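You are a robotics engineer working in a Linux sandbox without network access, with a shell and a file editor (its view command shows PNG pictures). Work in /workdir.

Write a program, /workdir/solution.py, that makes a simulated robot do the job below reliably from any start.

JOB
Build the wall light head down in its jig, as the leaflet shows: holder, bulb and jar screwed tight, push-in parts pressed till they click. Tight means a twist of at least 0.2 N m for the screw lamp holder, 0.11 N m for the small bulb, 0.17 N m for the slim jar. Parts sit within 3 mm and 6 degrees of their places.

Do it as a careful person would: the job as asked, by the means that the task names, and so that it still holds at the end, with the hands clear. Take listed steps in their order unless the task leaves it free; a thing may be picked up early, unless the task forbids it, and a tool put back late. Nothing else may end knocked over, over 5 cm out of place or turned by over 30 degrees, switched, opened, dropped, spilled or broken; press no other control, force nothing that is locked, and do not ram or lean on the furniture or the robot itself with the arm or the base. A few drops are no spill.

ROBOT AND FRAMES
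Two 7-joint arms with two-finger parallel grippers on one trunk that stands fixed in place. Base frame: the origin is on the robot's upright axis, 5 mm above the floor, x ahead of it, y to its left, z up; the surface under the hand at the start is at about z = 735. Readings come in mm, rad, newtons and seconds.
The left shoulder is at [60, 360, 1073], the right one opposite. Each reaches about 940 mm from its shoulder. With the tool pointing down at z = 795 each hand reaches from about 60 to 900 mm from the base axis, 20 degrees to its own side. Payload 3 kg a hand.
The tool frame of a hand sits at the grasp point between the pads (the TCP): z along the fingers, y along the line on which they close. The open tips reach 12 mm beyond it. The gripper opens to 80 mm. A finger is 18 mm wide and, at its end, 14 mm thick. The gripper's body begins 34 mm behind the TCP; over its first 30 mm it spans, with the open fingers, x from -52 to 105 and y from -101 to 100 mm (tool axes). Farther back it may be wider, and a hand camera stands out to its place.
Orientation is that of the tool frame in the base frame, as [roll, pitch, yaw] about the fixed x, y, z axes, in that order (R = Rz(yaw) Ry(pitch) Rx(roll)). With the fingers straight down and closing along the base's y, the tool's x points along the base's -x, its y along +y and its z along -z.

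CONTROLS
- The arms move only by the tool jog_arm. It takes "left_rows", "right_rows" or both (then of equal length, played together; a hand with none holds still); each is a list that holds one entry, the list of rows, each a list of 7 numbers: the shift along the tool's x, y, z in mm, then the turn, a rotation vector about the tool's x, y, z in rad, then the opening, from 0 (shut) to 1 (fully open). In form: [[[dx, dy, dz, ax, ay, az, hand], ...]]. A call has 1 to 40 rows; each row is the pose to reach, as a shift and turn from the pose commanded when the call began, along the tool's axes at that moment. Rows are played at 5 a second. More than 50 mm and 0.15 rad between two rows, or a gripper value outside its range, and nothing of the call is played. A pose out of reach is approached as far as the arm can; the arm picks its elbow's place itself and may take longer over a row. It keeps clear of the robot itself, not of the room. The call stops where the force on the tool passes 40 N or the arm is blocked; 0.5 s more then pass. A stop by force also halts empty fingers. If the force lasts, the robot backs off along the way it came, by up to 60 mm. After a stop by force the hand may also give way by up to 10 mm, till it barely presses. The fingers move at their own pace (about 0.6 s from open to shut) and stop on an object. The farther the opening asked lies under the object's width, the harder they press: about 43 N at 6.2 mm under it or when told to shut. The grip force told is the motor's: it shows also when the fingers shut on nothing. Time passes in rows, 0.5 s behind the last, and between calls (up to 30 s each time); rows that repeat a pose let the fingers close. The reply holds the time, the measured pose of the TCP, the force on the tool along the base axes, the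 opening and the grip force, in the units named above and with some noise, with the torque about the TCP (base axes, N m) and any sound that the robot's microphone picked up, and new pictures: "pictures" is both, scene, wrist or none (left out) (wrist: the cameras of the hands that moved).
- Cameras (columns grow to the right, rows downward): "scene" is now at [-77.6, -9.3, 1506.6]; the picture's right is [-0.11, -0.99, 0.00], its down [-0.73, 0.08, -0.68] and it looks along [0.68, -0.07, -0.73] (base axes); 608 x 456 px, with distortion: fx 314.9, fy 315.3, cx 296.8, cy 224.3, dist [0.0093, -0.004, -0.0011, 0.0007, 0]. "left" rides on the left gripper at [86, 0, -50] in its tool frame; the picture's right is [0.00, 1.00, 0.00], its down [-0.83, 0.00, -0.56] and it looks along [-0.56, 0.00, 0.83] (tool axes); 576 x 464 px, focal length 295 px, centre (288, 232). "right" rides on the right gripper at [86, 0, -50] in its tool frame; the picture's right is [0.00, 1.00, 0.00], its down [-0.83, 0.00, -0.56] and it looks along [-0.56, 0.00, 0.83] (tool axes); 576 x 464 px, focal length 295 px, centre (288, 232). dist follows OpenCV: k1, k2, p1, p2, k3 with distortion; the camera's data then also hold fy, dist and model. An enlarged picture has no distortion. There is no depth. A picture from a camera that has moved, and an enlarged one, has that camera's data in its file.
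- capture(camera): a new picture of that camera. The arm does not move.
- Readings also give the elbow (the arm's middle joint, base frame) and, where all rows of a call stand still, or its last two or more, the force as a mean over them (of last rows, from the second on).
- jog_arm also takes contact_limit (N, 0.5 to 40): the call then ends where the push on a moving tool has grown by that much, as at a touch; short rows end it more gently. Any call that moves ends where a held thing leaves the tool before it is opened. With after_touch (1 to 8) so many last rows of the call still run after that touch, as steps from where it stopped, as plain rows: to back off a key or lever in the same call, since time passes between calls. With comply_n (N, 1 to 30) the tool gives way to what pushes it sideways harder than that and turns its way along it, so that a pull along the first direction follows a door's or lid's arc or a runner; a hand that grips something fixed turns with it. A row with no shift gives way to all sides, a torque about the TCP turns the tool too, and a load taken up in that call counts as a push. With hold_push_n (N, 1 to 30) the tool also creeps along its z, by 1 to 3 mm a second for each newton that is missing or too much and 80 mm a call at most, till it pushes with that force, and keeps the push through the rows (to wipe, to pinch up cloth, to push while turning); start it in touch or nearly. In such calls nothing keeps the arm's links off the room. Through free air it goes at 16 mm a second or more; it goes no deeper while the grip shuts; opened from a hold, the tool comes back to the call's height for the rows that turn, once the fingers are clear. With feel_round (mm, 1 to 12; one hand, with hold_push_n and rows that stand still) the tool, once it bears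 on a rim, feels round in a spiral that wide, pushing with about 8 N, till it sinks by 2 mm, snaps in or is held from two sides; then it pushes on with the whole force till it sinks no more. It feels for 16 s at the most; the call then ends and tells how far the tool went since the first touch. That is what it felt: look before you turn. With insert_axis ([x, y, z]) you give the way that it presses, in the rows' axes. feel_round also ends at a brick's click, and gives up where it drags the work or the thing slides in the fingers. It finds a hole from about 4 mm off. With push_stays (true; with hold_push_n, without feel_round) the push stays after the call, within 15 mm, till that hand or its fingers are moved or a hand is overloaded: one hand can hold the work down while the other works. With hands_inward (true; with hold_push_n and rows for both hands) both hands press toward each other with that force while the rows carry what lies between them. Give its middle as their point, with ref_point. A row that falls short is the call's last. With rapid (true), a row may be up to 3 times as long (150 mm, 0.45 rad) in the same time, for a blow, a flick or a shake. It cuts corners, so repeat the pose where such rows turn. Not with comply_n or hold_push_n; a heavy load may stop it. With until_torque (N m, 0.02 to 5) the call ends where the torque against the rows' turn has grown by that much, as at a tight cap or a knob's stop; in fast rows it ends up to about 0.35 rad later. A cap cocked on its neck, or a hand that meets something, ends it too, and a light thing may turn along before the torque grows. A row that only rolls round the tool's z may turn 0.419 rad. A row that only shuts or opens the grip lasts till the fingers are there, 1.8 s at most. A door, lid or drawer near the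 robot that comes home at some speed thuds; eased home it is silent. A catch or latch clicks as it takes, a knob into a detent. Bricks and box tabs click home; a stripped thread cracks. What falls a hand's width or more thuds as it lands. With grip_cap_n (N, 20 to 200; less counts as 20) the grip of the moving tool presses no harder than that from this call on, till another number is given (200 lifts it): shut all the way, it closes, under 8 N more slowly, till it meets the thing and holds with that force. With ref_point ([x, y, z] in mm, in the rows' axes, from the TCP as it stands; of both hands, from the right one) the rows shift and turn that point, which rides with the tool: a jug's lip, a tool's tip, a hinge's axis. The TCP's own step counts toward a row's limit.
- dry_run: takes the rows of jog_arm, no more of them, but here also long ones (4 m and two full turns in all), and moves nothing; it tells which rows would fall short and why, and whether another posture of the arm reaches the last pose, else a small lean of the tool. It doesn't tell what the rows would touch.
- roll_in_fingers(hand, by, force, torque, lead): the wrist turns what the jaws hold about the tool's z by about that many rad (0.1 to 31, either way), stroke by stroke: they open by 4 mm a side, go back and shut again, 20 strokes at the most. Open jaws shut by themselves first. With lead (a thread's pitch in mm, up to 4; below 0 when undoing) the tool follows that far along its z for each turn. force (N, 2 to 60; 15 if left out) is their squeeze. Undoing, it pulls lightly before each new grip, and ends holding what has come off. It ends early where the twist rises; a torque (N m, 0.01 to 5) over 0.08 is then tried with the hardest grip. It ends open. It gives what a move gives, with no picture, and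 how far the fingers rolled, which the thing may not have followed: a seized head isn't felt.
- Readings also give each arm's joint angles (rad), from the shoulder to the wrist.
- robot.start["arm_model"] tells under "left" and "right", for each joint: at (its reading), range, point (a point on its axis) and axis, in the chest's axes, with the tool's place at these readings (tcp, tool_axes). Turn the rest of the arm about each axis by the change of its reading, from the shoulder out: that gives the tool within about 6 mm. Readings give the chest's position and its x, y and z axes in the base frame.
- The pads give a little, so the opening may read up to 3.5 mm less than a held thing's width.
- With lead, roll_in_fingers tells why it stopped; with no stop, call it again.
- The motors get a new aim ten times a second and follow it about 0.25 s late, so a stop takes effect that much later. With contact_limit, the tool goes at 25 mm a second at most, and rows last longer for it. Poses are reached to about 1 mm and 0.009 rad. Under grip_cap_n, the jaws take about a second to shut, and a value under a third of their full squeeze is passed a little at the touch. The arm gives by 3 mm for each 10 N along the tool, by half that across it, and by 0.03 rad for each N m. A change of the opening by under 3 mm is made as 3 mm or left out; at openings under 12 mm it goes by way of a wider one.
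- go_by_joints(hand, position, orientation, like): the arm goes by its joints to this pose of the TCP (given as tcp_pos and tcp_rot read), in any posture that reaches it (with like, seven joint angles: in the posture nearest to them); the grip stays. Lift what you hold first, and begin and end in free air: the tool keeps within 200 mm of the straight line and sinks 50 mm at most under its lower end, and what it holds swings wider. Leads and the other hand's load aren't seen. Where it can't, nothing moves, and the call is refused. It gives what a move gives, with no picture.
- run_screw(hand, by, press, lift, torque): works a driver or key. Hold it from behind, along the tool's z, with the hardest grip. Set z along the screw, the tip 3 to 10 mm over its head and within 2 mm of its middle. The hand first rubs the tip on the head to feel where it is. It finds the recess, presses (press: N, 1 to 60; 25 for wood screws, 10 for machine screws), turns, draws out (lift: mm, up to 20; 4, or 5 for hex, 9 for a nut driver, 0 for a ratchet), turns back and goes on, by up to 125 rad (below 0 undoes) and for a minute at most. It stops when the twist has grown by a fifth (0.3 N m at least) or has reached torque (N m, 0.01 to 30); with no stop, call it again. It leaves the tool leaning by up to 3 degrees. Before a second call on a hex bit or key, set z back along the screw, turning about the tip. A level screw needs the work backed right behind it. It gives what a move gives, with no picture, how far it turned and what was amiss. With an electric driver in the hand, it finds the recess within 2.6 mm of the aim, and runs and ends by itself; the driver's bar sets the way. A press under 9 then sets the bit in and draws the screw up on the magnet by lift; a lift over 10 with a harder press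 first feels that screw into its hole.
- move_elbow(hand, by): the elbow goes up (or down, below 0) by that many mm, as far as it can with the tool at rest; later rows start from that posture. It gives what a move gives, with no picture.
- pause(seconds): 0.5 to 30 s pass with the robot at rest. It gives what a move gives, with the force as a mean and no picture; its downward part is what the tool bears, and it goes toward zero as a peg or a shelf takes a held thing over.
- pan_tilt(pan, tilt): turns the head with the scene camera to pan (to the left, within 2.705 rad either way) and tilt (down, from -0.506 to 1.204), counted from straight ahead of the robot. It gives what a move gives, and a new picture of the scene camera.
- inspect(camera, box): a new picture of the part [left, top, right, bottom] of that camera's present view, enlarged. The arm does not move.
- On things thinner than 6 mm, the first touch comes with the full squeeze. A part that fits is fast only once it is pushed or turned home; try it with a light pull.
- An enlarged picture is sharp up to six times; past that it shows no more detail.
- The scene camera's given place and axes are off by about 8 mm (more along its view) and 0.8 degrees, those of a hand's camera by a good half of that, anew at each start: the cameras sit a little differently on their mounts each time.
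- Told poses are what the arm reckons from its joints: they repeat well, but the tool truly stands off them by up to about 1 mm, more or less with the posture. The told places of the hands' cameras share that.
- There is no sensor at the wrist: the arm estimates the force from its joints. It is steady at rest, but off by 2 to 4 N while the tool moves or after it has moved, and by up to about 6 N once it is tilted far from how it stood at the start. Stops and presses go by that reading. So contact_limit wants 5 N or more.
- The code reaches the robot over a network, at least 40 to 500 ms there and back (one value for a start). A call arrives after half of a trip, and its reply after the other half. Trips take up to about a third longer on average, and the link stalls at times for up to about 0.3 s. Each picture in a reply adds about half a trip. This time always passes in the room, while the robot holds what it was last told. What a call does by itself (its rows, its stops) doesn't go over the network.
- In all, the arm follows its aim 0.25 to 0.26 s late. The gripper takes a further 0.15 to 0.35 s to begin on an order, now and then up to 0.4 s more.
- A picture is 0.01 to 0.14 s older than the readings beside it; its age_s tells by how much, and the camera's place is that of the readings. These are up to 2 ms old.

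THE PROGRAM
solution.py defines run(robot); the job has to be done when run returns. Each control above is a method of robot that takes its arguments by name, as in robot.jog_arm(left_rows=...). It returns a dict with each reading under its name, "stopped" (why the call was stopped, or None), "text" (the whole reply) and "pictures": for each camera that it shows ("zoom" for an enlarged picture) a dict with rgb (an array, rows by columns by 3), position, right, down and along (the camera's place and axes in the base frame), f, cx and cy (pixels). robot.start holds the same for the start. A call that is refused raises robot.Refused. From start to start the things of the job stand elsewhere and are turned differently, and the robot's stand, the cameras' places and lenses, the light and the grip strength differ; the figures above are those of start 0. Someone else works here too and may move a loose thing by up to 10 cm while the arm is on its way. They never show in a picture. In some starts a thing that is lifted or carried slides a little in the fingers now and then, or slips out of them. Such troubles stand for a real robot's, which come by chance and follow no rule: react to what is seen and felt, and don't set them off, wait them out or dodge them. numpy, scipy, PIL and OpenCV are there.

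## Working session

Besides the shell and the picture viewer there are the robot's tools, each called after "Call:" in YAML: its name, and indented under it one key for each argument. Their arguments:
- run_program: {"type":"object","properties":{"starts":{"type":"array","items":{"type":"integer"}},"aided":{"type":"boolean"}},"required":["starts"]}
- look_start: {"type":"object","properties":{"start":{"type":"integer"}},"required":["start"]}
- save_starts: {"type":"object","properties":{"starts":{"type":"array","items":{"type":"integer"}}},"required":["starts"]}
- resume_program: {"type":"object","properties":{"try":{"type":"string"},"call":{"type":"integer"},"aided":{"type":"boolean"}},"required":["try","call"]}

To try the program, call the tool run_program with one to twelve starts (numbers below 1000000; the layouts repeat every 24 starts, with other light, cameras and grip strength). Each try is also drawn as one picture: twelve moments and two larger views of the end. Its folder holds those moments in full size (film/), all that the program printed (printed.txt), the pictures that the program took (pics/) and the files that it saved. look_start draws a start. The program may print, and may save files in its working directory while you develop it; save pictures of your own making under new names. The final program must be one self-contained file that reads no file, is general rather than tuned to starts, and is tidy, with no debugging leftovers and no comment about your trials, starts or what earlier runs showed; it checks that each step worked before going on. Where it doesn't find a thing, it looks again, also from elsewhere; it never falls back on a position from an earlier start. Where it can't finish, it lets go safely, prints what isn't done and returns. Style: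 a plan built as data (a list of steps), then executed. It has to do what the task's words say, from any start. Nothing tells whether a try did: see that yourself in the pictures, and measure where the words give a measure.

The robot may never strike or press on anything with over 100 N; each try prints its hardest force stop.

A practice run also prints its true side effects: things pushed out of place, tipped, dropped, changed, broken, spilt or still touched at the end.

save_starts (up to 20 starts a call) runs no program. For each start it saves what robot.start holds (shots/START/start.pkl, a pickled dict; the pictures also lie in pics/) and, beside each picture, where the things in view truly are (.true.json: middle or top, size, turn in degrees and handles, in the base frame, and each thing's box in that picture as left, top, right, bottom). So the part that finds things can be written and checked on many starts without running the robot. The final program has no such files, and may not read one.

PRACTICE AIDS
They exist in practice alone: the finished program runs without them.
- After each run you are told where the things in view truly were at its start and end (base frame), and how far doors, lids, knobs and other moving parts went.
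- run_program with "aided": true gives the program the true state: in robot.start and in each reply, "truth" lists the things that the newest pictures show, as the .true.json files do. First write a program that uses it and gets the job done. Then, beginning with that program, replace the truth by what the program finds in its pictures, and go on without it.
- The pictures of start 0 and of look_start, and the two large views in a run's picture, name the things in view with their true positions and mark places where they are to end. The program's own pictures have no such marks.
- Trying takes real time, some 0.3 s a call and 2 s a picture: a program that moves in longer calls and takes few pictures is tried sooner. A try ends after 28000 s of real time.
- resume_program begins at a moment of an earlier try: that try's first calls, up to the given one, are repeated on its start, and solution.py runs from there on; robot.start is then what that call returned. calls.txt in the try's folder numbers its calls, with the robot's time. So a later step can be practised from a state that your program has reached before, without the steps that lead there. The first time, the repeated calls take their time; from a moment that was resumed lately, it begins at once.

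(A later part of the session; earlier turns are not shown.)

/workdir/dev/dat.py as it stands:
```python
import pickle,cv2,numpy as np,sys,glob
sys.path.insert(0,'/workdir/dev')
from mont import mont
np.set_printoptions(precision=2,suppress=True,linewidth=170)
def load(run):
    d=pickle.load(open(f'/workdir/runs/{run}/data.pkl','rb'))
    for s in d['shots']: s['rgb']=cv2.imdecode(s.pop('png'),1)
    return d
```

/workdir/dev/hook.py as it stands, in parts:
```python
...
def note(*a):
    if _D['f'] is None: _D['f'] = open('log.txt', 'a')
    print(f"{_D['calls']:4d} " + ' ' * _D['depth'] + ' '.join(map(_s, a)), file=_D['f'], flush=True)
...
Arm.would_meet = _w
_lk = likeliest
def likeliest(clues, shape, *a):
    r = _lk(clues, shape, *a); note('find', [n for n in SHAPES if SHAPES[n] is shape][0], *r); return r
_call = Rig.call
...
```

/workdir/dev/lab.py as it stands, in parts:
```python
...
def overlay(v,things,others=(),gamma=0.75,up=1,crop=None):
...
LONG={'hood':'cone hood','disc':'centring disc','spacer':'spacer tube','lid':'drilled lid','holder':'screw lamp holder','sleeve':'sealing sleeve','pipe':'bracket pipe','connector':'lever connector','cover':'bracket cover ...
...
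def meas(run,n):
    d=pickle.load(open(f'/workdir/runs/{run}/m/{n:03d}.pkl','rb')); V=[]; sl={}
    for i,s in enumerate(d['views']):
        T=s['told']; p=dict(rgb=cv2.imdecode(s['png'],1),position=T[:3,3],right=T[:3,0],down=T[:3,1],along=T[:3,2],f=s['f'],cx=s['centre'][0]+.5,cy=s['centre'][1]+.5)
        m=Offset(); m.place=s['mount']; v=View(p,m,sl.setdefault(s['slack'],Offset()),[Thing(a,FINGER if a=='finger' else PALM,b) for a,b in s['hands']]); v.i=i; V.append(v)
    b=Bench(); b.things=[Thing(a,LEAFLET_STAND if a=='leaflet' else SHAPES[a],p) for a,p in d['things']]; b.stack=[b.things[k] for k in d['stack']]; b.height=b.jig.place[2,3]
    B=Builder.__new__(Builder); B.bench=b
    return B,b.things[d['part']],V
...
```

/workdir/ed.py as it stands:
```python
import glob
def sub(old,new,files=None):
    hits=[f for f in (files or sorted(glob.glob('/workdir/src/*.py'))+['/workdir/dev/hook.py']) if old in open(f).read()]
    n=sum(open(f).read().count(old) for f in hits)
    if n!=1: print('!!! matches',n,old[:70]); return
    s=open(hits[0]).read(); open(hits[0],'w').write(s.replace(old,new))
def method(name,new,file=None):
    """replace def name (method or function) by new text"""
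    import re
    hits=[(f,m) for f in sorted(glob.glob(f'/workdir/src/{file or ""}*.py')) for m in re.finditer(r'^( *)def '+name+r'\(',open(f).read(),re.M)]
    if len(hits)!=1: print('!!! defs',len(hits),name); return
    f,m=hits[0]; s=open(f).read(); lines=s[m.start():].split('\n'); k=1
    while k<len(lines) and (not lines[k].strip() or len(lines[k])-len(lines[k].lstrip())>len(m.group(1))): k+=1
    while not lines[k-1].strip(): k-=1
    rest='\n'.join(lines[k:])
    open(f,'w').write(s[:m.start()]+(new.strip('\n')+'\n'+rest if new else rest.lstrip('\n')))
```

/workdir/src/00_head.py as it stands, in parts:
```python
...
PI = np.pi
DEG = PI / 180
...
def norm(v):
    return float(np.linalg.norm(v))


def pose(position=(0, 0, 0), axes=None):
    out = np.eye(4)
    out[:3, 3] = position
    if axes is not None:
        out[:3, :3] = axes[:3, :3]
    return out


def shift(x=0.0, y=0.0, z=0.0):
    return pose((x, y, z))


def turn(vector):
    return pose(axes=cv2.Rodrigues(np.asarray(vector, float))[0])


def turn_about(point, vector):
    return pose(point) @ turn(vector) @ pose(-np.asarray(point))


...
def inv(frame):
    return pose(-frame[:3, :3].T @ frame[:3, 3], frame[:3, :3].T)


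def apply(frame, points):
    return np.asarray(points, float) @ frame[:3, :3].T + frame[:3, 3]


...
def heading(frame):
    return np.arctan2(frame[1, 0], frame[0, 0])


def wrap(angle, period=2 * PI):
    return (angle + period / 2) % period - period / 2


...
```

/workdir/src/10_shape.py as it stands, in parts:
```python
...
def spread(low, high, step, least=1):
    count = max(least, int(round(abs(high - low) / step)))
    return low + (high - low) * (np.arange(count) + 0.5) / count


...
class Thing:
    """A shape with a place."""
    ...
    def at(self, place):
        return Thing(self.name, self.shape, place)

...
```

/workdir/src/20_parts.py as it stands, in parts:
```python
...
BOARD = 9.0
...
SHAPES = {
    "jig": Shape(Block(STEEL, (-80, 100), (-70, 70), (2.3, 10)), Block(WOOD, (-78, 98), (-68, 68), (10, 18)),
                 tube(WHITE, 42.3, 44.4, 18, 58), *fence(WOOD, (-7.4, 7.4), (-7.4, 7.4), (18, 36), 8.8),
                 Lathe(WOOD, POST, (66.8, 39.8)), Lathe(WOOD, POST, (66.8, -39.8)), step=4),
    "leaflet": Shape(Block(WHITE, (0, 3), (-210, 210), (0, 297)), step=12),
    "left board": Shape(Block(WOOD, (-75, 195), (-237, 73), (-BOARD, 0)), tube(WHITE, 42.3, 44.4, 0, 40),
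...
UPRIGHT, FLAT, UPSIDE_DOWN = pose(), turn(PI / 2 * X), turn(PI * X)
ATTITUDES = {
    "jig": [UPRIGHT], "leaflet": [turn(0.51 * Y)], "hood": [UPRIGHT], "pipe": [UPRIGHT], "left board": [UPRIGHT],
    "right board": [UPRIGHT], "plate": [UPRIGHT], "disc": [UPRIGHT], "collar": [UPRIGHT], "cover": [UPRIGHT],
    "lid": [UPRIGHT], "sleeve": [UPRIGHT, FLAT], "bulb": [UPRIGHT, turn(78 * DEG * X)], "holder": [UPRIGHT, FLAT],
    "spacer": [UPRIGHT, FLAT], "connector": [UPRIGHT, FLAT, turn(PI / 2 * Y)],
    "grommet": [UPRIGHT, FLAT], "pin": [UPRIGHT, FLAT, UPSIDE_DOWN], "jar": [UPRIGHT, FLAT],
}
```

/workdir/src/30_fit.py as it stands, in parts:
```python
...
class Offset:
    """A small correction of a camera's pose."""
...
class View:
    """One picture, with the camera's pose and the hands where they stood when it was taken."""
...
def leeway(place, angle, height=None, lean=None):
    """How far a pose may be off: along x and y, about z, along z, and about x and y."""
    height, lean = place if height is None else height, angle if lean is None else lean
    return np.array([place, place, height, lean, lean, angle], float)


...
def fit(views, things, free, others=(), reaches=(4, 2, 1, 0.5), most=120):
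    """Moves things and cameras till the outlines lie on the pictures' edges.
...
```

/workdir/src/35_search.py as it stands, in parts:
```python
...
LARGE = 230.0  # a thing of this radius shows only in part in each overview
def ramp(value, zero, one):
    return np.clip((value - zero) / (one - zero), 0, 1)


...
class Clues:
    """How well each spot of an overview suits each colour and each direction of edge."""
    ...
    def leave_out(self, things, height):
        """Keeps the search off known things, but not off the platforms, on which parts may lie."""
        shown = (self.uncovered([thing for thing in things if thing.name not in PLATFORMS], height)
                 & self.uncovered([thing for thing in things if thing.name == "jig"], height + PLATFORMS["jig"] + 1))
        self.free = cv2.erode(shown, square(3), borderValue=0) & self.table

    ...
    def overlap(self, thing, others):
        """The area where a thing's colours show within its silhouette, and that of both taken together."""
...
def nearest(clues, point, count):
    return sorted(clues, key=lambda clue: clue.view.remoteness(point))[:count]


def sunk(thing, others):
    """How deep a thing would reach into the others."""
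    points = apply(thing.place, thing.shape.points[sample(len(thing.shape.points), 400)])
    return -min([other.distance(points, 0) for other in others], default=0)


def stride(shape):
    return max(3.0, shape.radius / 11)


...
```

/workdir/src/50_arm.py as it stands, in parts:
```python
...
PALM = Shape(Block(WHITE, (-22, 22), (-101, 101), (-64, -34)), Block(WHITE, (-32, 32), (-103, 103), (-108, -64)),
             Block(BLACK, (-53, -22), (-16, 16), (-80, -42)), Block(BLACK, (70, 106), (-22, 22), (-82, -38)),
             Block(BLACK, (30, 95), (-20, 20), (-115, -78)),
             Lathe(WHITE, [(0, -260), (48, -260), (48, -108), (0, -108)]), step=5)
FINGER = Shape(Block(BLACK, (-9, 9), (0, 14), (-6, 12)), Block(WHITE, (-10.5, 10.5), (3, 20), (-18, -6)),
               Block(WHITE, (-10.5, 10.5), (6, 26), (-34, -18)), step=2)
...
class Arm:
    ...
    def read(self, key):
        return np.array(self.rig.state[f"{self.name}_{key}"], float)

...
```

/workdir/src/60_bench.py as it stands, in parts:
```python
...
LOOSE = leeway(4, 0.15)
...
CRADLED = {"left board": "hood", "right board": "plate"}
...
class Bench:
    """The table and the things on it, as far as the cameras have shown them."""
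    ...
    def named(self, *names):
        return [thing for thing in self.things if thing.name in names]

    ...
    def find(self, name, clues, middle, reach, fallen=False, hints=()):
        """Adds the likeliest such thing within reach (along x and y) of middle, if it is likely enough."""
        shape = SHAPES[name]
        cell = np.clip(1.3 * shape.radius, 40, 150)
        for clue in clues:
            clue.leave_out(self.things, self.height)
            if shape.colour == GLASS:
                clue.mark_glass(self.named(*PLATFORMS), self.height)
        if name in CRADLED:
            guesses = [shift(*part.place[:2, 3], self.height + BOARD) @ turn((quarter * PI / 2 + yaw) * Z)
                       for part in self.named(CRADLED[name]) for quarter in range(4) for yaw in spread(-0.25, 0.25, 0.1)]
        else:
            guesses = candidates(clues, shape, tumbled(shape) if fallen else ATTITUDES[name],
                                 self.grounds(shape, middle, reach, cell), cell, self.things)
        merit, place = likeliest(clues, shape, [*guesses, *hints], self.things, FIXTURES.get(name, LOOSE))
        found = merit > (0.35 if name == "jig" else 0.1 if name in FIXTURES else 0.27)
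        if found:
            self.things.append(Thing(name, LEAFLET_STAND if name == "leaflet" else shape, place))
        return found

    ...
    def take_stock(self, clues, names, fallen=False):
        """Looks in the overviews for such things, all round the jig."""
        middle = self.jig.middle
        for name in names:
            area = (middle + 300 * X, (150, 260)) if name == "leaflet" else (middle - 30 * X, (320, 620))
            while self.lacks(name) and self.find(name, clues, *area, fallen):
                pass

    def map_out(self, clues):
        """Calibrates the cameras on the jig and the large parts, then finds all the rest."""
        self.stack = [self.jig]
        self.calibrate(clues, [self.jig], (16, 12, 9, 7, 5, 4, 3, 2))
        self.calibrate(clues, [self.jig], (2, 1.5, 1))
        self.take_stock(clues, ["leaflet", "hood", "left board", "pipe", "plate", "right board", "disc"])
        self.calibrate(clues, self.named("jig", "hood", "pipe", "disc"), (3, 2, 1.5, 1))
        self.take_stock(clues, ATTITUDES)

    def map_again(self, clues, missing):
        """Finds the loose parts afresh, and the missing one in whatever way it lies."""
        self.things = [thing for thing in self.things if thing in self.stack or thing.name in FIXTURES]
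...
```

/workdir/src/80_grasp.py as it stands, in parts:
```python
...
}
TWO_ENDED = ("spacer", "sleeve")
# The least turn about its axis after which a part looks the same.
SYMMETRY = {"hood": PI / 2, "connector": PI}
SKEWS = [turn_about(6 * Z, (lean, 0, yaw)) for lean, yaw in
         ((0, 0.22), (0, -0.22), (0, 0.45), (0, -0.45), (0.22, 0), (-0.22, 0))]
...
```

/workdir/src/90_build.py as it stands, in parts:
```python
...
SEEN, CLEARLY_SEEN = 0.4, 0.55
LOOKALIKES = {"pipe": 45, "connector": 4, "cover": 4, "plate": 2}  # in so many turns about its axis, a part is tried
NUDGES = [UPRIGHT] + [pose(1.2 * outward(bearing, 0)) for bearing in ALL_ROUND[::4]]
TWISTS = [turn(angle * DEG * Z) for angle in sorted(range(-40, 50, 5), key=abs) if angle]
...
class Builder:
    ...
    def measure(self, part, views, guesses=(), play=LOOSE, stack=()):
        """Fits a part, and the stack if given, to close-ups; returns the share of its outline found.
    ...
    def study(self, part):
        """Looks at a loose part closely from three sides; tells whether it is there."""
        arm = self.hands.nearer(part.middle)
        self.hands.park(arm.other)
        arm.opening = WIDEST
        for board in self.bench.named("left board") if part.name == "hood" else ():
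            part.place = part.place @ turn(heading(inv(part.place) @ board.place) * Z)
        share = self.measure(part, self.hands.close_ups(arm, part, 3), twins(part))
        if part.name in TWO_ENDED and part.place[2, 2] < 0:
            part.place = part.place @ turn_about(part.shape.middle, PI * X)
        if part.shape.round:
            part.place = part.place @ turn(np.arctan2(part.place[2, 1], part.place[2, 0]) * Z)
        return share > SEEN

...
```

Call:
resume_program:
  try: "024_start60"
  call: 1120
  aided: true

```text
start 60: the program ran to its end; ended at 1865 s after 162 calls; force stops 0; side effects: none; picture: runs/025_start60/film.png
truly, at the start (base frame, mm): lamp jig middle [706.0, -31.0, 787.0], turned 108.0 degrees; cone hood middle [711.0, 347.0, 822.0], turned -87.0 degrees; centring disc middle [739.0, 204.0, 757.0], turned -87.0 degrees; centring disc middle [627.0, 154.0, 757.0], turned -45.0 degrees; spacer tube middle [605.0, 313.0, 769.0], turned -115.0 degrees; drilled lid middle [485.0, 377.0, 755.0], turned -160.0 degrees; sealing sleeve middle [616.0, 260.0, 758.0], turned 178.0 degrees; bracket pipe middle [822.0, -275.0, 799.0], turned 92.0 degrees; wall plate middle [618.0, -407.0, 797.0], turned -89.0 degrees; screw lamp holder middle [502.0, 221.0, 761.0], turned 47.0 degrees; small bulb middle [519.0, 169.0, 763.0], turned 6.0 degrees; slim jar middle [771.0, -456.0, 770.0], turned -34.0 degrees; trim collar middle [613.0, -210.0, 760.0], turned 105.0 degrees; lever connector middle [473.0, -340.0, 749.0], turned -179.0 degrees; lever connector middle [697.0, -389.0, 754.0], turned -32.0 degrees; bracket cover middle [595.0, -332.0, 767.0], turned -78.0 degrees
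truly, at the end (base frame, mm): lamp jig middle [706.0, -31.0, 787.0], turned 108.0 degrees; cone hood middle [709.0, -41.0, 831.0], turned -163.0 degrees; centring disc middle [709.0, -41.0, 882.0], turned -103.0 degrees; centring disc middle [708.0, -41.0, 818.0], turned -48.0 degrees; spacer tube middle [709.0, -41.0, 850.0], turned -43.0 degrees; drilled lid middle [709.0, -41.0, 900.0], turned -174.0 degrees; sealing sleeve middle [708.0, -41.0, 906.0], turned 160.0 degrees; bracket pipe middle [701.0, -18.0, 863.0], turned 108.0 degrees; wall plate middle [683.0, 39.0, 857.0], turned 108.0 degrees; small bulb middle [709.0, -41.0, 944.0], turned 85.0 degrees; slim jar middle [709.0, -41.0, 943.0], turned 104.0 degrees; trim collar middle [613.0, -210.0, 760.0], turned 105.0 degrees; bracket cover middle [687.0, 25.0, 862.0], turned 108.0 degrees; cable bush middle [700.0, 29.0, 885.0], turned -71.0 degrees; lamp stack board middle [634.0, 281.0, 763.0], turned -87.0 degrees; lamp body board middle [637.0, -309.0, 753.0], turned -89.0 degrees
The wall light is built.
step 15 t 1865 cpu 33 MB 125
```

```bash
cd /workdir && ./tr 025; grep -E "UNTW|ELBOW|go_by|=====" runs/025_start60/log.txt | cut -c1-200; grep go_by runs/025_start60/texts.txt | cut -c1-900
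```

```text
start60 
1120 ===== step 14 bulb t=0 cpu=2
1122  ELBOW left [ 293.1  359.  1302.1] [ 2.8 -0.6 -2.1  1.9 -0.7  1.   1.2] None
1124  ELBOW left [  65.1  414.1 1395.1] [ 0.6 -0.3 -0.6  2.5 -0.4  0.9  0.3] None
1137      ELBOW left [ 192.9  178.9 1310. ] [ 1.1  0.5 -0.5  2.1 -0.2  1.2  0.3] None
1195 ===== step 15 jar t=1710 cpu=16
1218    ELBOW right [ 296.  -194.9 1227.1] [ 0.5  0.8  0.3  1.4  0.7  0.5 -1.5] None
```

```bash
cd /workdir && awk '/===== step 8/,/===== step 10/' runs/024_start67/log.txt | grep -vE " res |watch|advance|locate|study|ELBOW|move_elbow" | cut -c1-190 | head -70
```

```text
 532 ===== step 8 connector t=921 cpu=259
 532 carry_out connector
 532    pick -> (11.43 right <472.5 -251.8 775.1|-5.3 13.7 -138.9> (G(w20 t104 z-3) 34.00 <0.0 0.0 0.0|0.0 0.0 0.0>))
 532    pick -> (9.06 right <470.6 -253.5 775.4|4.0 2.7 -165.8> (G(w20 t90 z-0) 44.91 <0.0 0.0 0.0|0.0 0.0 25.8>))
 532    pick -> (6.95 left <404.6 -126.3 762.6|0.8 0.2 -165.3> (G(w14 t-90 z6) 23.00 <0.0 0.0 0.0|0.0 0.0 0.0>))
 544     m044 connector 3 share 0.74 moved [ 0.  -0.1  0.2] 0.3deg truth err [-0.8 -0.6 -0.2] tilt 90.1/90
 544   pick -> (6.94 left <404.5 -126.3 762.9|-0.4 0.1 -165.6> (G(w14 t-90 z6) 23.00 <0.0 0.0 0.0|0.0 0.0 0.0>))
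 544   pick_up (6.94 left <404.5 -126.3 762.9|-0.4 0.1 -165.6> (G(w14 t-90 z6) 23.00 <0.0 0.0 0.0|0.0 0.0 0.0>)) connector
 544    take left connector G(w14 t-90 z6) 23.00 <0.0 0.0 0.0|0.0 0.0 0.0>
 550     m045 connector 1 share 0.81 moved [-0.6  0.7  0.4] 0.5deg truth err [-1.4  0.2  0.3] tilt 90.7/90
 553      # jog_arm left {'contact_limit': 7} touch  F [0.3 0.5 3.1] w 22.60
 553     probe -> 5.75
 554     TROUBLE take the fingers did not close on the connector as they should
 554    pick -> (11.43 right <472.5 -251.8 775.1|-5.3 13.7 -138.9> (G(w20 t104 z-3) 34.00 <0.0 0.0 0.0|0.0 0.0 0.0>))
 554    pick -> (9.06 right <470.6 -253.5 775.4|4.0 2.7 -165.8> (G(w20 t90 z-0) 44.91 <0.0 0.0 0.0|0.0 0.0 25.8>))
 554    pick -> (6.90 right <404.0 -125.6 763.4|-0.1 0.7 -165.5> (G(w14 t-90 z6) 23.00 <0.0 0.0 0.0|0.0 0.0 0.0>))
 568     m046 connector 3 share 0.74 moved [ 0.4 -0.8 -0. ] 0.6deg truth err [-1.  -0.6  0.2] tilt 90.1/90
 568   pick -> (6.96 right <404.4 -126.3 763.2|-0.2 0.0 -165.4> (G(w14 t-90 z6) 23.00 <0.0 0.0 0.0|0.0 0.0 0.0>))
 568   pick_up (6.96 right <404.4 -126.3 763.2|-0.2 0.0 -165.4> (G(w14 t-90 z6) 23.00 <0.0 0.0 0.0|0.0 0.0 0.0>)) connector
 568    take right connector G(w14 t-90 z6) 23.00 <0.0 0.0 0.0|0.0 0.0 0.0>
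 571     m047 connector 1 share 0.81 moved [-0.5  0.2  0.5] 1.3deg truth err [-1.5 -0.4  0.7] tilt 91.4/90
 574      # jog_arm right {'contact_limit': 7} touch  F [-0.2  0.5  1.7] w 23.00
 574     probe -> 5.03
 575     TROUBLE take the fingers did not close on the connector as they should
 575    pick -> (11.43 right <472.5 -251.8 775.1|-5.3 13.7 -138.9> (G(w20 t104 z-3) 34.00 <0.0 0.0 0.0|0.0 0.0 0.0>))
 575    pick -> (9.12 right <470.6 -253.5 775.4|4.0 2.7 -165.8> (G(w20 t90 z-0) 44.91 <0.0 0.0 0.0|0.0 0.0 25.8>))
 575    pick -> (8.74 left <402.8 -126.4 763.9|3.3 -12.5 -165.6> (G(w14 t-104 z5) 23.00 <0.0 0.0 0.0|0.0 0.0 0.0>))
 584     m048 connector 3 share 0.72 moved [ 0.6 -0.1 -0.5] 1.3deg truth err [-0.9 -0.5  0.2] tilt 90.1/90
 584   pick -> (8.73 left <403.2 -126.6 763.0|3.4 -13.8 -165.4> (G(w14 t-104 z5) 23.00 <0.0 0.0 0.0|0.0 0.0 0.0>))
 584   pick_up (8.73 left <403.2 -126.6 763.0|3.4 -13.8 -165.4> (G(w14 t-104 z5) 23.00 <0.0 0.0 0.0|0.0 0.0 0.0>)) connector
 584    take left connector G(w14 t-104 z5) 23.00 <0.0 0.0 0.0|0.0 0.0 0.0>
 590     m049 connector 1 share 0.86 moved [-0.5  0.9  0.2] 0.1deg truth err [-1.4  0.3  0.4] tilt 90.2/90
 593      # jog_arm left {'contact_limit': 7} touch  F [ 0.7 -1.4  2.6] w 22.60
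 593     probe -> 7.74
 594     TROUBLE take the fingers did not close on the connector as they should
 594    pick -> (11.43 right <472.5 -251.8 775.1|-5.3 13.7 -138.9> (G(w20 t104 z-3) 34.00 <0.0 0.0 0.0|0.0 0.0 0.0>))
 594    pick -> (9.12 right <470.6 -253.5 775.4|4.0 2.7 -165.8> (G(w20 t90 z-0) 44.91 <0.0 0.0 0.0|0.0 0.0 25.8>))
 594    pick -> (8.92 right <403.9 -125.4 763.4|0.0 0.2 -165.5> (G(w14 t-90 z6) 23.00 <0.0 0.0 0.0|0.0 0.0 0.0>))
 608     m050 connector 3 share 0.73 moved [ 0.3 -1.1 -0.4] 0.1deg truth err [-1.2 -0.8 -0. ] tilt 90.1/90
 608   pick -> (9.00 right <404.2 -126.5 763.0|-0.2 0.1 -165.4> (G(w14 t-90 z6) 23.00 <0.0 0.0 0.0|0.0 0.0 0.0>))
 608   pick_up (9.00 right <404.2 -126.5 763.0|-0.2 0.1 -165.4> (G(w14 t-90 z6) 23.00 <0.0 0.0 0.0|0.0 0.0 0.0>)) connector
 608    take right connector G(w14 t-90 z6) 23.00 <0.0 0.0 0.0|0.0 0.0 0.0>
 611     m051 connector 1 share 0.80 moved [-0.3  0.4  0.8] 1.1deg truth err [-1.5 -0.4  0.8] tilt 91.2/90
 613      # jog_arm right {'contact_limit': 7} touch  F [-0.2  0.4  1.8] w 23.00
 613     probe -> 4.84
 614     TROUBLE take the fingers did not close on the connector as they should
 614    pick -> (11.43 right <472.5 -251.8 775.1|-5.3 13.7 -138.9> (G(w20 t104 z-3) 34.00 <0.0 0.0 0.0|0.0 0.0 0.0>))
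 614    pick -> (9.17 right <470.6 -253.5 775.4|4.0 2.7 -165.8> (G(w20 t90 z-0) 44.91 <0.0 0.0 0.0|0.0 0.0 25.8>))
 614    pick -> (9.84 left <404.0 -126.1 764.0|-0.2 1.2 -165.6> (G(w14 t-90 z6) 23.00 <0.0 0.0 0.0|0.0 0.0 0.0>))
 614    pick -> (9.81 left <404.0 -126.1 764.0|-0.2 1.2 -178.2> (G(w14 t-90 z6) 23.37 <0.0 0.0 0.0|0.0 0.0 12.6>))
 624     m052 connector 3 share 0.74 moved [-0.3  0.2 -0.7] 1.2deg truth err [-1.3 -0.5  0.1] tilt 89.3/90
 624   pick -> (15.55 right <456.8 -263.4 771.1|-0.4 0.7 -50.4> (G(w34 t-135 z17) 48.00 <0.0 0.0 0.0|0.0 0.0 0.0>))
 624   pick -> (10.52 right <469.9 -252.6 770.9|-0.4 0.7 13.8> (G(w20 t-90 z-0) 44.91 <0.0 0.0 0.0|0.0 0.0 25.8>))
 624   pick_up (10.52 right <469.9 -252.6 770.9|-0.4 0.7 13.8> (G(w20 t-90 z-0) 44.91 <0.0 0.0 0.0|0.0 0.0 25.8>)) connector
 624    take right connector G(w20 t-90 z-0) 44.91 <0.0 0.0 0.0|0.0 0.0 25.8>
 628     m053 connector 1 share 0.72 moved [1.2 1.  0.4] 0.5deg truth err [-0.1  0.5  0.5] tilt 89.6/90
 631     probe -> 0.45
 632     grip right 0 -> 20.30 36.50
 633   hand_over -> (3.00 right <407.0 -240.0 858.0|59.9 -11.7 -154.6> G(w20 t-24 z37))
 633   pass_on (3.00 right <407.0 -240.0 858.0|59.9 -11.7 -154.6> G(w20 t-24 z37))
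 641    m054 connector 2 share 0.43 moved [ 0.   0.4 -0.6] 2.7deg truth err [ 2.8 -3.5 -3.4] tilt 44.0/30
 641    m055 connector 2 share 0.74 moved [-2.5  3.   3.4] 26.2deg truth err [ 0.3 -0.5 -0. ] tilt 29.9/30
 641   hand_over -> (3.07 right <407.0 -240.0 858.0|59.8 -11.6 -173.7> G(w20 t-24 z37))
 641   pass_on (3.07 right <407.0 -240.0 858.0|59.8 -11.6 -173.7> G(w20 t-24 z37))
 647    m056 connector 2 share 0.79 moved [0.1 0.2 0.1] 1.0deg truth err [ 0.2  0.1 -0.7] tilt 41.9/43
 647    take left connector G(w20 t-24 z37) 32
 650     m057 connector 3 share 0.79 moved [-0.6  0.6  0.6] 1.2deg truth err [ 0.6  0.7 -0.1] tilt 43.0/43
 655     probe -> 0.78
 656     grip left 0 -> 19.20 37.30
 656    let_go right 8 [ -9.9 -51.5  29.1]
```

```bash
cd /workdir && python3 - <<'E'
exec(open('/workdir/dev/lab.py').read())
B,p,V=meas('024_start67',44); B.measure(p,V)
B2,p2,V2=meas('024_start67',45)
rb=B.bench.named('right board')[0]
print(rb.place.round(2), B.bench.height, apply(inv(rb.place),p.middle))
cv2.imwrite('/tmp/h.png',np.hstack([overlay(v,[p,rb]) for v in V+V2]))
E
grep "find right" runs/024_start6[37]/log.txt;  grep -h "find plate" runs/024_start6[37]/log.txt; grep -o "lamp body board[^;]*" runs/024_start6[37]/*.txt | head
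```

```text
[[   0.16    0.99   -0.    558.68]
 [  -0.99    0.16   -0.   -369.31]
 [  -0.      0.      1.    756.54]
 [   0.      0.      0.      1.  ]] 747.9833772757063 [-265.03 -103.66    1.25]
runs/024_start63/log.txt: 127  find right board 0.55 <547.0 -434.2 743.2|0.0 -0.0 -84.8>
runs/024_start67/log.txt: 126  find right board 0.46 <558.7 -369.3 756.5|0.0 -0.0 -81.1>
 127  find plate 0.52 <549.0 -451.9 743.8|1.2 -0.1 95.1>
 963     find plate 0.77 <556.1 125.9 743.6|5.7 -89.7 -85.9>
 126  find plate 0.54 <560.5 -381.6 757.6|-0.3 0.1 98.6>
1165     find plate 0.43 <592.0 36.8 765.5|-0.1 -0.1 156.2>
```

View /tmp/h.png

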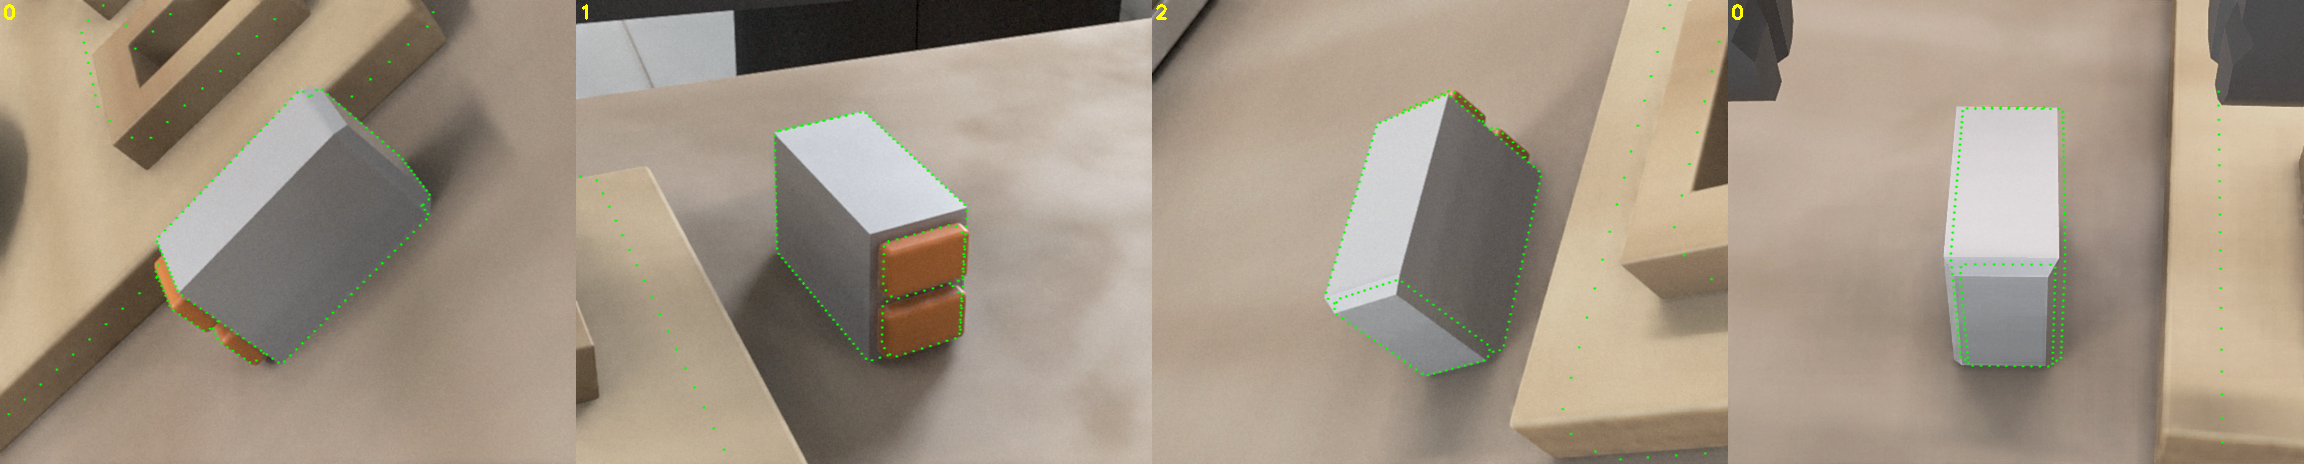

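```bash
cd /workdir && python3 - <<'E'
from ed import *
sub('''            guesses = [shift(*part.place[:2, 3], self.height + BOARD) @ turn((quarter * PI / 2 + yaw) * Z)
                       for part in self.named(CRADLED[name]) for quarter in range(4) for yaw in spread(-0.25, 0.25, 0.1)]
''','''            core = SHAPES[CRADLED[name]].core
            guesses = [shift(*apply(part.place, core)[:2], self.height + BOARD) @ turn(yaw * Z) @ shift(*-core[:2])
                       for part in self.named(CRADLED[name]) for quarter in range(4)
                       for yaw in quarter * PI / 2 + spread(-0.25, 0.25, 0.1)]
''')
E
cat dev/s6.py; ls runs/024_start67/ov
```

```text
exec(open('/workdir/dev/lab2.py').read())
ims=[]
for a in sys.argv[1:]:
    r,names=a.split(':')
    d,V,M=survey_views(f'010_start{r}'); F=pickle.load(open(f'runs/010_start{r}/fit.pkl','rb'))
    for h in M: M[h].place=F['M'][h]
    T=[Thing(n,SHAPES[n] if n!='leaflet' else LEAFLET_STAND,p) for n,p in pickle.load(open(f'runs/010_start{r}/found.pkl','rb'))]
    C=[Clues(v) for v in V]
    for n in names.split(','):
        k=[i for i,t in enumerate(T) if t.name.startswith(n)][-1]; th=T[k]; O=T[:k]; near=nearest(C,th.middle,5)
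        print(r,n,'sunk',round(sunk(th,O),1),end=' ')
        for c in near:
            v=c.view; c.leave_out([o for o in O if 'board' not in o.name],T[0].place[2,3]); o=c.overlap(th,O)
            print(v.hand[0]+v.tag,f'{fit([v],[th],{},O,(1.3,))[0]:.2f} {o[0]:.0f}/{o[1]:.0f}',end=' | ')
            im=overlay(v,[th],O,gamma=1); m=cv2.resize(c.colours[th.shape.colour]*cv2.resize(c.table[0],(576,464),interpolation=0),(1152,928))[::-1,::-1]
            c=v.size-v.project(th.middle); s=60/(th.shape.radius*v.f/norm(th.middle-v.camera[:3,3]))
            for i in (im,m): ims.append(cv2.warpAffine(np.ascontiguousarray(i),np.array([[s,0,90-s*c[0]],[0,s,90-s*c[1]]]),(180,180)))
        print()
mont(ims,10,'v/a.png')
0012.pkl
0020.pkl
0026.pkl
0033.pkl
0039.pkl
0046.pkl
0052.pkl
0058.pkl
0064.pkl
0070.pkl
0078.pkl
0084.pkl
0090.pkl
0096.pkl
0102.pkl
0108.pkl
0114.pkl
0120.pkl
0126.pkl
1139.pkl
1145.pkl
1152.pkl
1159.pkl
1165.pkl
```

```bash
cd /workdir && python3 - <<'E'
from ed import *
sub('''LOOKALIKES = {"pipe": 45, "connector": 4, "cover": 4, "plate": 2}  # in so many turns about its axis, a part is tried
''','')
sub('''TWO_ENDED = ("spacer", "sleeve")
# The least turn about its axis after which a part looks the same.
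SYMMETRY = {"hood": PI / 2, "connector": PI}
''','')
sub('''    "grommet": [UPRIGHT, FLAT], "pin": [UPRIGHT, FLAT, UPSIDE_DOWN], "jar": [UPRIGHT, FLAT],
}
''','''    "grommet": [UPRIGHT, FLAT], "pin": [UPRIGHT, FLAT, UPSIDE_DOWN], "jar": [UPRIGHT, FLAT],
}
TWO_ENDED = ("spacer", "sleeve")
# The least turn about its axis after which a part is the same, and the least after which it looks much the same.
SYMMETRY = {"hood": PI / 2, "connector": PI}
LIKENESS = {"pipe": 8 * DEG, "connector": PI / 4, "cover": PI / 2, "plate": PI}


def twins(thing, upturned=True):
    """The poses in which a thing looks much as it does in its present one."""
    whole = SYMMETRY.get(thing.name, 2 * PI)
    least = LIKENESS.get(thing.name, whole)
    turns = [spin * Z for spin in np.arange(least, whole - 0.01, least)]
    if upturned and thing.name not in TWO_ENDED:
        turns += [PI * X, PI * Y] if thing.name in ("cover", "plate") else [PI * X]
    return [thing.place @ turn_about(thing.shape.core, vector) for vector in turns]
''')
method('twins','','90')
method('likeliest','''
def likeliest(clues, name, guesses, others, play):
    """The merit, from 0 to 1, and the pose of the best of the guesses once they are fitted; play is their leeway."""

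    def judged(place, reach):
        thing = Thing(name, shape, place)
        near = nearest(clues, thing.middle, 5 if shape.radius < LARGE else 12)
        share, = fit([clue.view for clue in near], [thing], {thing: play}, others, np.geomspace(reach, 1.3, 5), most=70)
        common, whole = sum(clue.overlap(thing, others) for clue in near)
        return share ** 0.6 * (common / whole) ** 1.5 * ramp(sunk(thing, others), 7, 2.5), thing.place

    def best():
        return max(tried, key=lambda entry: entry[0])

    shape = SHAPES[name]
    tried = [judged(place, 1.3 * stride(shape)) for place in guesses]
    if not tried:
        return 0.0, None
    if name == "leaflet":  # the lines between its pictures look like its edges
        tried += [judged(best()[1] @ shift(y=y), 9) for y in spread(-135, 135, 13)]
    chance, centre, reach = np.random.default_rng(0), shape.centre, 3 + 0.4 * stride(shape)
    tried += [judged(place, reach) for place in twins(Thing(name, shape, best()[1]), upturned=False)]
    for pivot in (None, None, None, centre, shape.middle, None, None, None):
        place = best()[1]
        nudge = chance.normal(size=6) * np.minimum(play, leeway(1.5, 2.5 / shape.radius))
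        change = turn_about(apply(place, centre), nudge[3:]) if pivot is None else turn_about(apply(place, pivot), PI * Z)
        tried.append(judged(pose(nudge[:3]) @ change @ place, reach))
    return best()
''','35')
sub('likeliest(clues, shape, [*guesses','likeliest(clues, name, [*guesses')
sub("note('find', [n for n in SHAPES if SHAPES[n] is shape][0], *r)","note('find', shape, *r)")
E
cat > dev/s7.py <<'E'
exec(open('/workdir/dev/lab.py').read())
LONG.update({'grommet':'cable bush','pin':'locking peg','left board':'lamp stack board','right board':'lamp body board'})
_lk=likeliest; merits={}
def likeliest(clues,name,*a):
    r=_lk(clues,name,*a); merits[name]=r[0]; return r
full=sys.argv[1]=='full'
for rn in sys.argv[2:]:
    rn=rn.split('/')[-1]; t=open(f'runs/{rn}/log.txt').read(); end=int(re.search(r'(\d+) +mounts',t)[1]); first=[int(x) for x in re.findall(r'(\d+) +find jig',t)][-1]
    M={h:Offset() for h in('left','right')}; C=[]; T={}
    for f in sorted(glob.glob(f'runs/{rn}/ov/*.pkl')):
        if first<=int(f[-8:-4])<=end:
            s=pickle.load(open(f,'rb')); P=s['told']; p=dict(rgb=cv2.imdecode(s['png'],1),position=P[:3,3],right=P[:3,0],down=P[:3,1],along=P[:3,2],f=s['f'],cx=s['centre'][0]+.5,cy=s['centre'][1]+.5)
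            C.append(Clues(View(p,M[s['arm']],Offset(),[Thing(a,FINGER if a=='finger' else PALM,b) for a,b in s['hands']])))
            for x in s['truth']: T.setdefault(x['name'],[]).append(x)
    b=Bench(); t0=time.process_time(); b.find('jig',C[:1],(620,0),(230,280))
    if not full:
        ts=b.take_stock; b.take_stock=lambda c,n: n is ATTITUDES or ts(c,n)
    b.map_out(C[1:]); out=[]
    for p in b.things:
        tr=T.get(LONG.get(p.name))
        if tr:
            x=min(tr,key=lambda x:norm(x['centre']-p.middle)); e=norm((x['centre']-p.middle)[:2]); a=0 if p.shape.round or p.name=='hood' or x['tilt']>20 else wrap(heading(p.place)-x['yaw']*DEG,SYMMETRY.get(p.name,2*PI))/DEG
            if e>3 or abs(a)>2 or p.name in('plate','right board'): out.append(f'{p.name} {e:.1f}/{a:.0f} m{merits[p.name]:.2f}')
    print(rn,len(b.things),*out,f'cpu {time.process_time()-t0:.0f}',flush=True)
E
python3 dev/s7.py part runs/024_start{67,54,55,57} > /tmp/a.txt & python3 dev/s7.py part runs/024_start{63,60,66,70}; wait; cat /tmp/a.txt
```

```text
024_start63 9 plate 20.0/-180 m0.51 cpu 43
024_start60 9 plate 0.1/-0 m0.45 cpu 43
024_start66 9 plate 0.7/-0 m0.48 cpu 47
024_start70 9 plate 1.1/-0 m0.50 cpu 50
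024_start67 9 plate 21.5/180 m0.54 cpu 43
024_start54 9 plate 1.2/-0 m0.49 cpu 45
024_start55 9 plate 1.1/0 m0.47 cpu 44
024_start57 9 plate 1.4/-0 m0.47 cpu 49
```

```bash
cd /workdir && cat >> dev/s7.py <<'E'
    if not full:
        p=b.named('plate')[0]; x=T['wall plate'][0]; rb=b.named('right board')[0]; print('   board',apply(inv(rb.place),x['centre']).round(1),f"{wrap(heading(rb.place)-x['yaw']*DEG)/DEG:.1f} m{merits['right board']:.2f}",end=' ')
        b.things.remove(p)
        for c in C: c.leave_out(b.things,b.height)
        for pl in [p.place,*twins(p,False)]:
            g=p.at(pl); near=nearest(C[1:],g.middle,5); sh,=fit([c.view for c in near],[g],{g:LOOSE},b.things,np.geomspace(5,1.3,5),most=70); a,w=sum(c.overlap(g,b.things) for c in near)
            print(f'| {heading(g.place)/DEG:.0f} share {sh:.2f} iou {a/w:.2f} sunk {sunk(g,b.things):.1f}',end=' ')
        print()
E
python3 dev/s7.py part runs/024_start{67,54} > /tmp/a.txt & python3 dev/s7.py part runs/024_start{63,60}; wait; cat /tmp/a.txt
```

```text
024_start63 9 plate 20.0/-180 m0.51 cpu 47
   board [-1.   1.1 49.9] 0.2 m0.55 | 95 share 0.79 iou 0.86 sunk 3.8 | -85 share 0.77 iou 0.84 sunk 0.4 
024_start60 9 plate 0.1/-0 m0.45 cpu 46
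   board [-1.   0.1 50.4] -0.3 m0.57 | -89 share 0.84 iou 0.76 sunk 0.0 | 91 share 0.71 iou 0.72 sunk 3.4 
024_start67 9 plate 21.5/180 m0.54 cpu 48
   board [-1.2  1.2 50.5] -0.2 m0.59 | 99 share 0.82 iou 0.87 sunk 3.4 | -81 share 0.85 iou 0.86 sunk 0.4 
024_start54 9 plate 1.2/-0 m0.49 cpu 49
   board [-0.7  1.1 49.7] -0.2 m0.66 | -89 share 0.71 iou 0.82 sunk 0.8 | 91 share 0.60 iou 0.79 sunk 3.6 
```

```bash
cd /workdir && python3 - <<'E'
from ed import *
sub('''(3, 2, 1.5, 1))
        self.take_stock(clues, ATTITUDES)
''','''(3, 2, 1.5, 1))
        # Only with its cradle known is it clear which way round the plate stands.
        self.things = [thing for thing in self.things if thing.name != "plate"]
        self.take_stock(clues, ATTITUDES)
''')
E
python3 dev/s7.py full runs/024_start{67,54,55} > /tmp/a.txt & python3 dev/s7.py full runs/024_start{63,60,66}; wait; cat /tmp/a.txt
```

```text
024_start63 21 plate 1.1/0 m0.67 cpu 137
024_start60 21 plate 0.7/-0 m0.59 cpu 147
024_start66 21 plate 1.3/-0 m0.65 cpu 151
024_start67 21 plate 1.0/-0 m0.73 cpu 147
024_start54 21 plate 1.1/-0 m0.65 cpu 149
024_start55 21 plate 1.3/0 m0.66 cpu 129
```

```bash
cd /workdir && awk '/===== step 8/,/===== step 9/' runs/024_start55/log.txt | grep -vE " res |watch|advance|locate|study|ELBOW|move_elbow|probe ->|touch|pick ->" | cut -c1-150 | head -70
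```

```text
 564 ===== step 8 connector t=918 cpu=248
 564 carry_out connector
 576     m045 connector 3 share 0.76 moved [-0.2  1.3 -0.4] 1.7deg truth err [ 1.2  0.5 -0.4] tilt 90.5/90
 576   pick_up (7.86 right <679.1 -354.9 753.7|-0.4 -0.5 2.6> (G(w20 t-90 z6) 34.00 <0.0 0.0 0.0|0.0 0.0 0.0>)) connector
 576    take right connector G(w20 t-90 z6) 34.00 <0.0 0.0 0.0|0.0 0.0 0.0>
 579     m046 connector 1 share 0.80 moved [0.8 0.7 0.5] 0.8deg truth err [2.  1.2 0.1] tilt 89.7/90
 583     grip right 0 -> 18.90 45.30
 584   hand_over -> (5.40 right <552.6 240.0 839.9|42.2 23.5 -112.4> G(w20 t-8 z40))
 584   pass_on (5.40 right <552.6 240.0 839.9|42.2 23.5 -112.4> G(w20 t-8 z40))
 592    m047 connector 2 share 0.64 moved [2.3 0.8 1.3] 0.2deg truth err [-0.   0.9 -0.5] tilt 54.6/55
 592   hand_over -> (5.40 right <552.6 240.0 839.9|42.1 23.5 -112.4> G(w20 t-8 z40))
 592   pass_on (5.40 right <552.6 240.0 839.9|42.1 23.5 -112.4> G(w20 t-8 z40))
 602    m048 connector 2 share 0.65 moved [-0.1 -0.3  0.1] 0.1deg truth err [-0.1  0.6 -0.3] tilt 54.6/55
 602    take left connector G(w20 t-8 z40) 32
 608     m049 connector 3 share 0.69 moved [0.2 0.2 0.2] 0.5deg truth err [ 0.1  0.8 -0.1] tilt 54.2/55
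 611     grip left 0 -> 18.60 45.30
 611    let_go right 8 [ 21.8 -39.2  39.9]
 612     grip right 28 -> 28.10 0.00
 613   insert (3.40 left <713.4 -10.5 861.6|2.7 7.5 -18.9> 4.17) connector
 623    line_up connector left (5 0 22)
 627     m050 connector 4 share 0.67 moved [ 0.8 -0.3 -0.7] 1.1deg truth err [ 1.6  0.7 -0.3] tilt 1.1/1
 632     m051 connector 4 share 0.60 moved [1.  0.2 0.3] 0.4deg truth err [2.3 0.8 0.2] tilt 0.2/1
 637     m052 connector 4 share 0.51 moved [ 0.1  0.4 -0.3] 3.0deg truth err [2.1 0.5 0.7] tilt 3.0/1
 637     m053 connector 4 share 0.76 moved [-1.4 -0.5 -0.8] 2.5deg truth err [ 0.7 -0.  -0.2] tilt 1.4/1
 642     m054 connector 4 share 0.64 moved [0.7 0.2 0.5] 0.8deg truth err [ 1.3  0.4 -0. ] tilt 0.7/0
 643    lower connector left 4.17
 648     probed <-0.3 -0.2 8.4|-0.1 -0.2 -0.4>
 649     probed <-0.6 -0.2 8.3|0.3 0.3 -0.0>
 654     probed <0.6 0.1 9.4|0.1 -0.3 -0.1>
 655     probed <0.9 0.3 9.7|0.2 -0.0 -0.1>
 660     probed <0.2 0.1 9.0|-0.1 0.1 -0.3>
 661     probed <-0.0 -0.1 8.7|-0.1 0.1 0.1>
 666     probed <-0.6 -0.1 8.7|0.1 -0.0 -0.5>
 667     probed <-0.5 -0.2 8.6|0.1 -0.1 0.1>
 672     probed <-0.9 -0.3 8.6|0.2 -0.1 0.1>
 673     probed <-0.9 -0.5 8.5|-0.1 -0.0 -0.0>
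 676     probed <-0.4 -0.6 8.7|-0.1 0.1 -0.0>
 677     probed <-0.5 -0.7 8.7|-0.1 -0.0 -0.0>
 680     probed <-0.4 -1.1 8.5|-0.1 0.1 -0.0>
 681     probed <-0.3 -1.0 8.3|-0.1 0.1 -0.1>
 682    TROUBLE insert the connector caught on its way in
 682   insert (5.13 left <712.6 -11.0 861.8|1.8 8.5 -15.1> 3.00) connector
 686    line_up connector left (5 0 22)
 690     m055 connector 4 share 0.71 moved [ 0.2 -0.3 -0.2] 2.4deg truth err [ 1.4  0.4 -0.7] tilt 2.8/1
 695     m056 connector 4 share 0.68 moved [-0.4 -0.4  0.2] 3.2deg truth err [1.2 0.7 0.6] tilt 2.8/3
 700     m057 connector 4 share 0.61 moved [0.1 0.7 0.5] 0.8deg truth err [1.4 0.1 0.2] tilt 1.3/1
 700    lower connector left 3.00
 702     probed <-0.4 -0.6 8.7|0.1 -0.2 -0.0>
 703     probed <-0.7 -0.3 8.7|-0.3 0.4 -0.2>
 708     probed <0.7 -1.0 4.4|0.1 -0.1 -0.2>
 709     probed <0.5 -0.5 4.9|-0.1 0.2 -0.2>
 714     probed <0.1 0.2 5.2|-0.1 0.2 -0.3>
 715     probed <0.1 0.4 5.0|0.1 0.1 0.1>
 720     probed <-0.7 0.8 4.7|-0.0 -0.1 -0.1>
 721     probed <-1.0 0.9 4.6|0.1 0.1 -0.1>
 726     probed <-1.2 0.9 4.6|0.2 -0.1 -0.0>
 727     probed <-1.3 0.8 4.4|-0.0 -0.1 -0.0>
 731     probed <-0.2 -0.7 1.9|0.2 -0.0 -0.2>
 731    let_go left 4 [ 7.4 -1.6 49.4]
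 732     grip left 24 -> 23.80 0.10
 733   is_home connector connector
 741    m058 connector 4 share 0.59 moved [-0.8  0.6  0.8] 0.3deg truth err [-0.7  0.3 -1.2] tilt 0.5/0
 741    verify 0.59 <0.0 -0.1 1.5|0.1 0.2 0.2>
 741   finishing -> (0.53 right <712.1 -9.7 869.9|1.9 7.8 -17.4> G(w0 t-8 z47))
 741   press_home (0.53 right <712.1 -9.7 869.9|1.9 7.8 -17.4> G(w0 t-8 z47)) connector
 742    grip right 0 -> 0.00 35.00
 748    press connector right
 750   is_home connector connector
 759    m059 connector 4 share 0.60 moved [0.5 0.8 0.9] 0.3deg truth err [ 0.8  0.9 -0.7] tilt 0.4/0
 759    verify 0.60 <0.4 -0.1 0.1|-0.3 -0.4 0.0>
```

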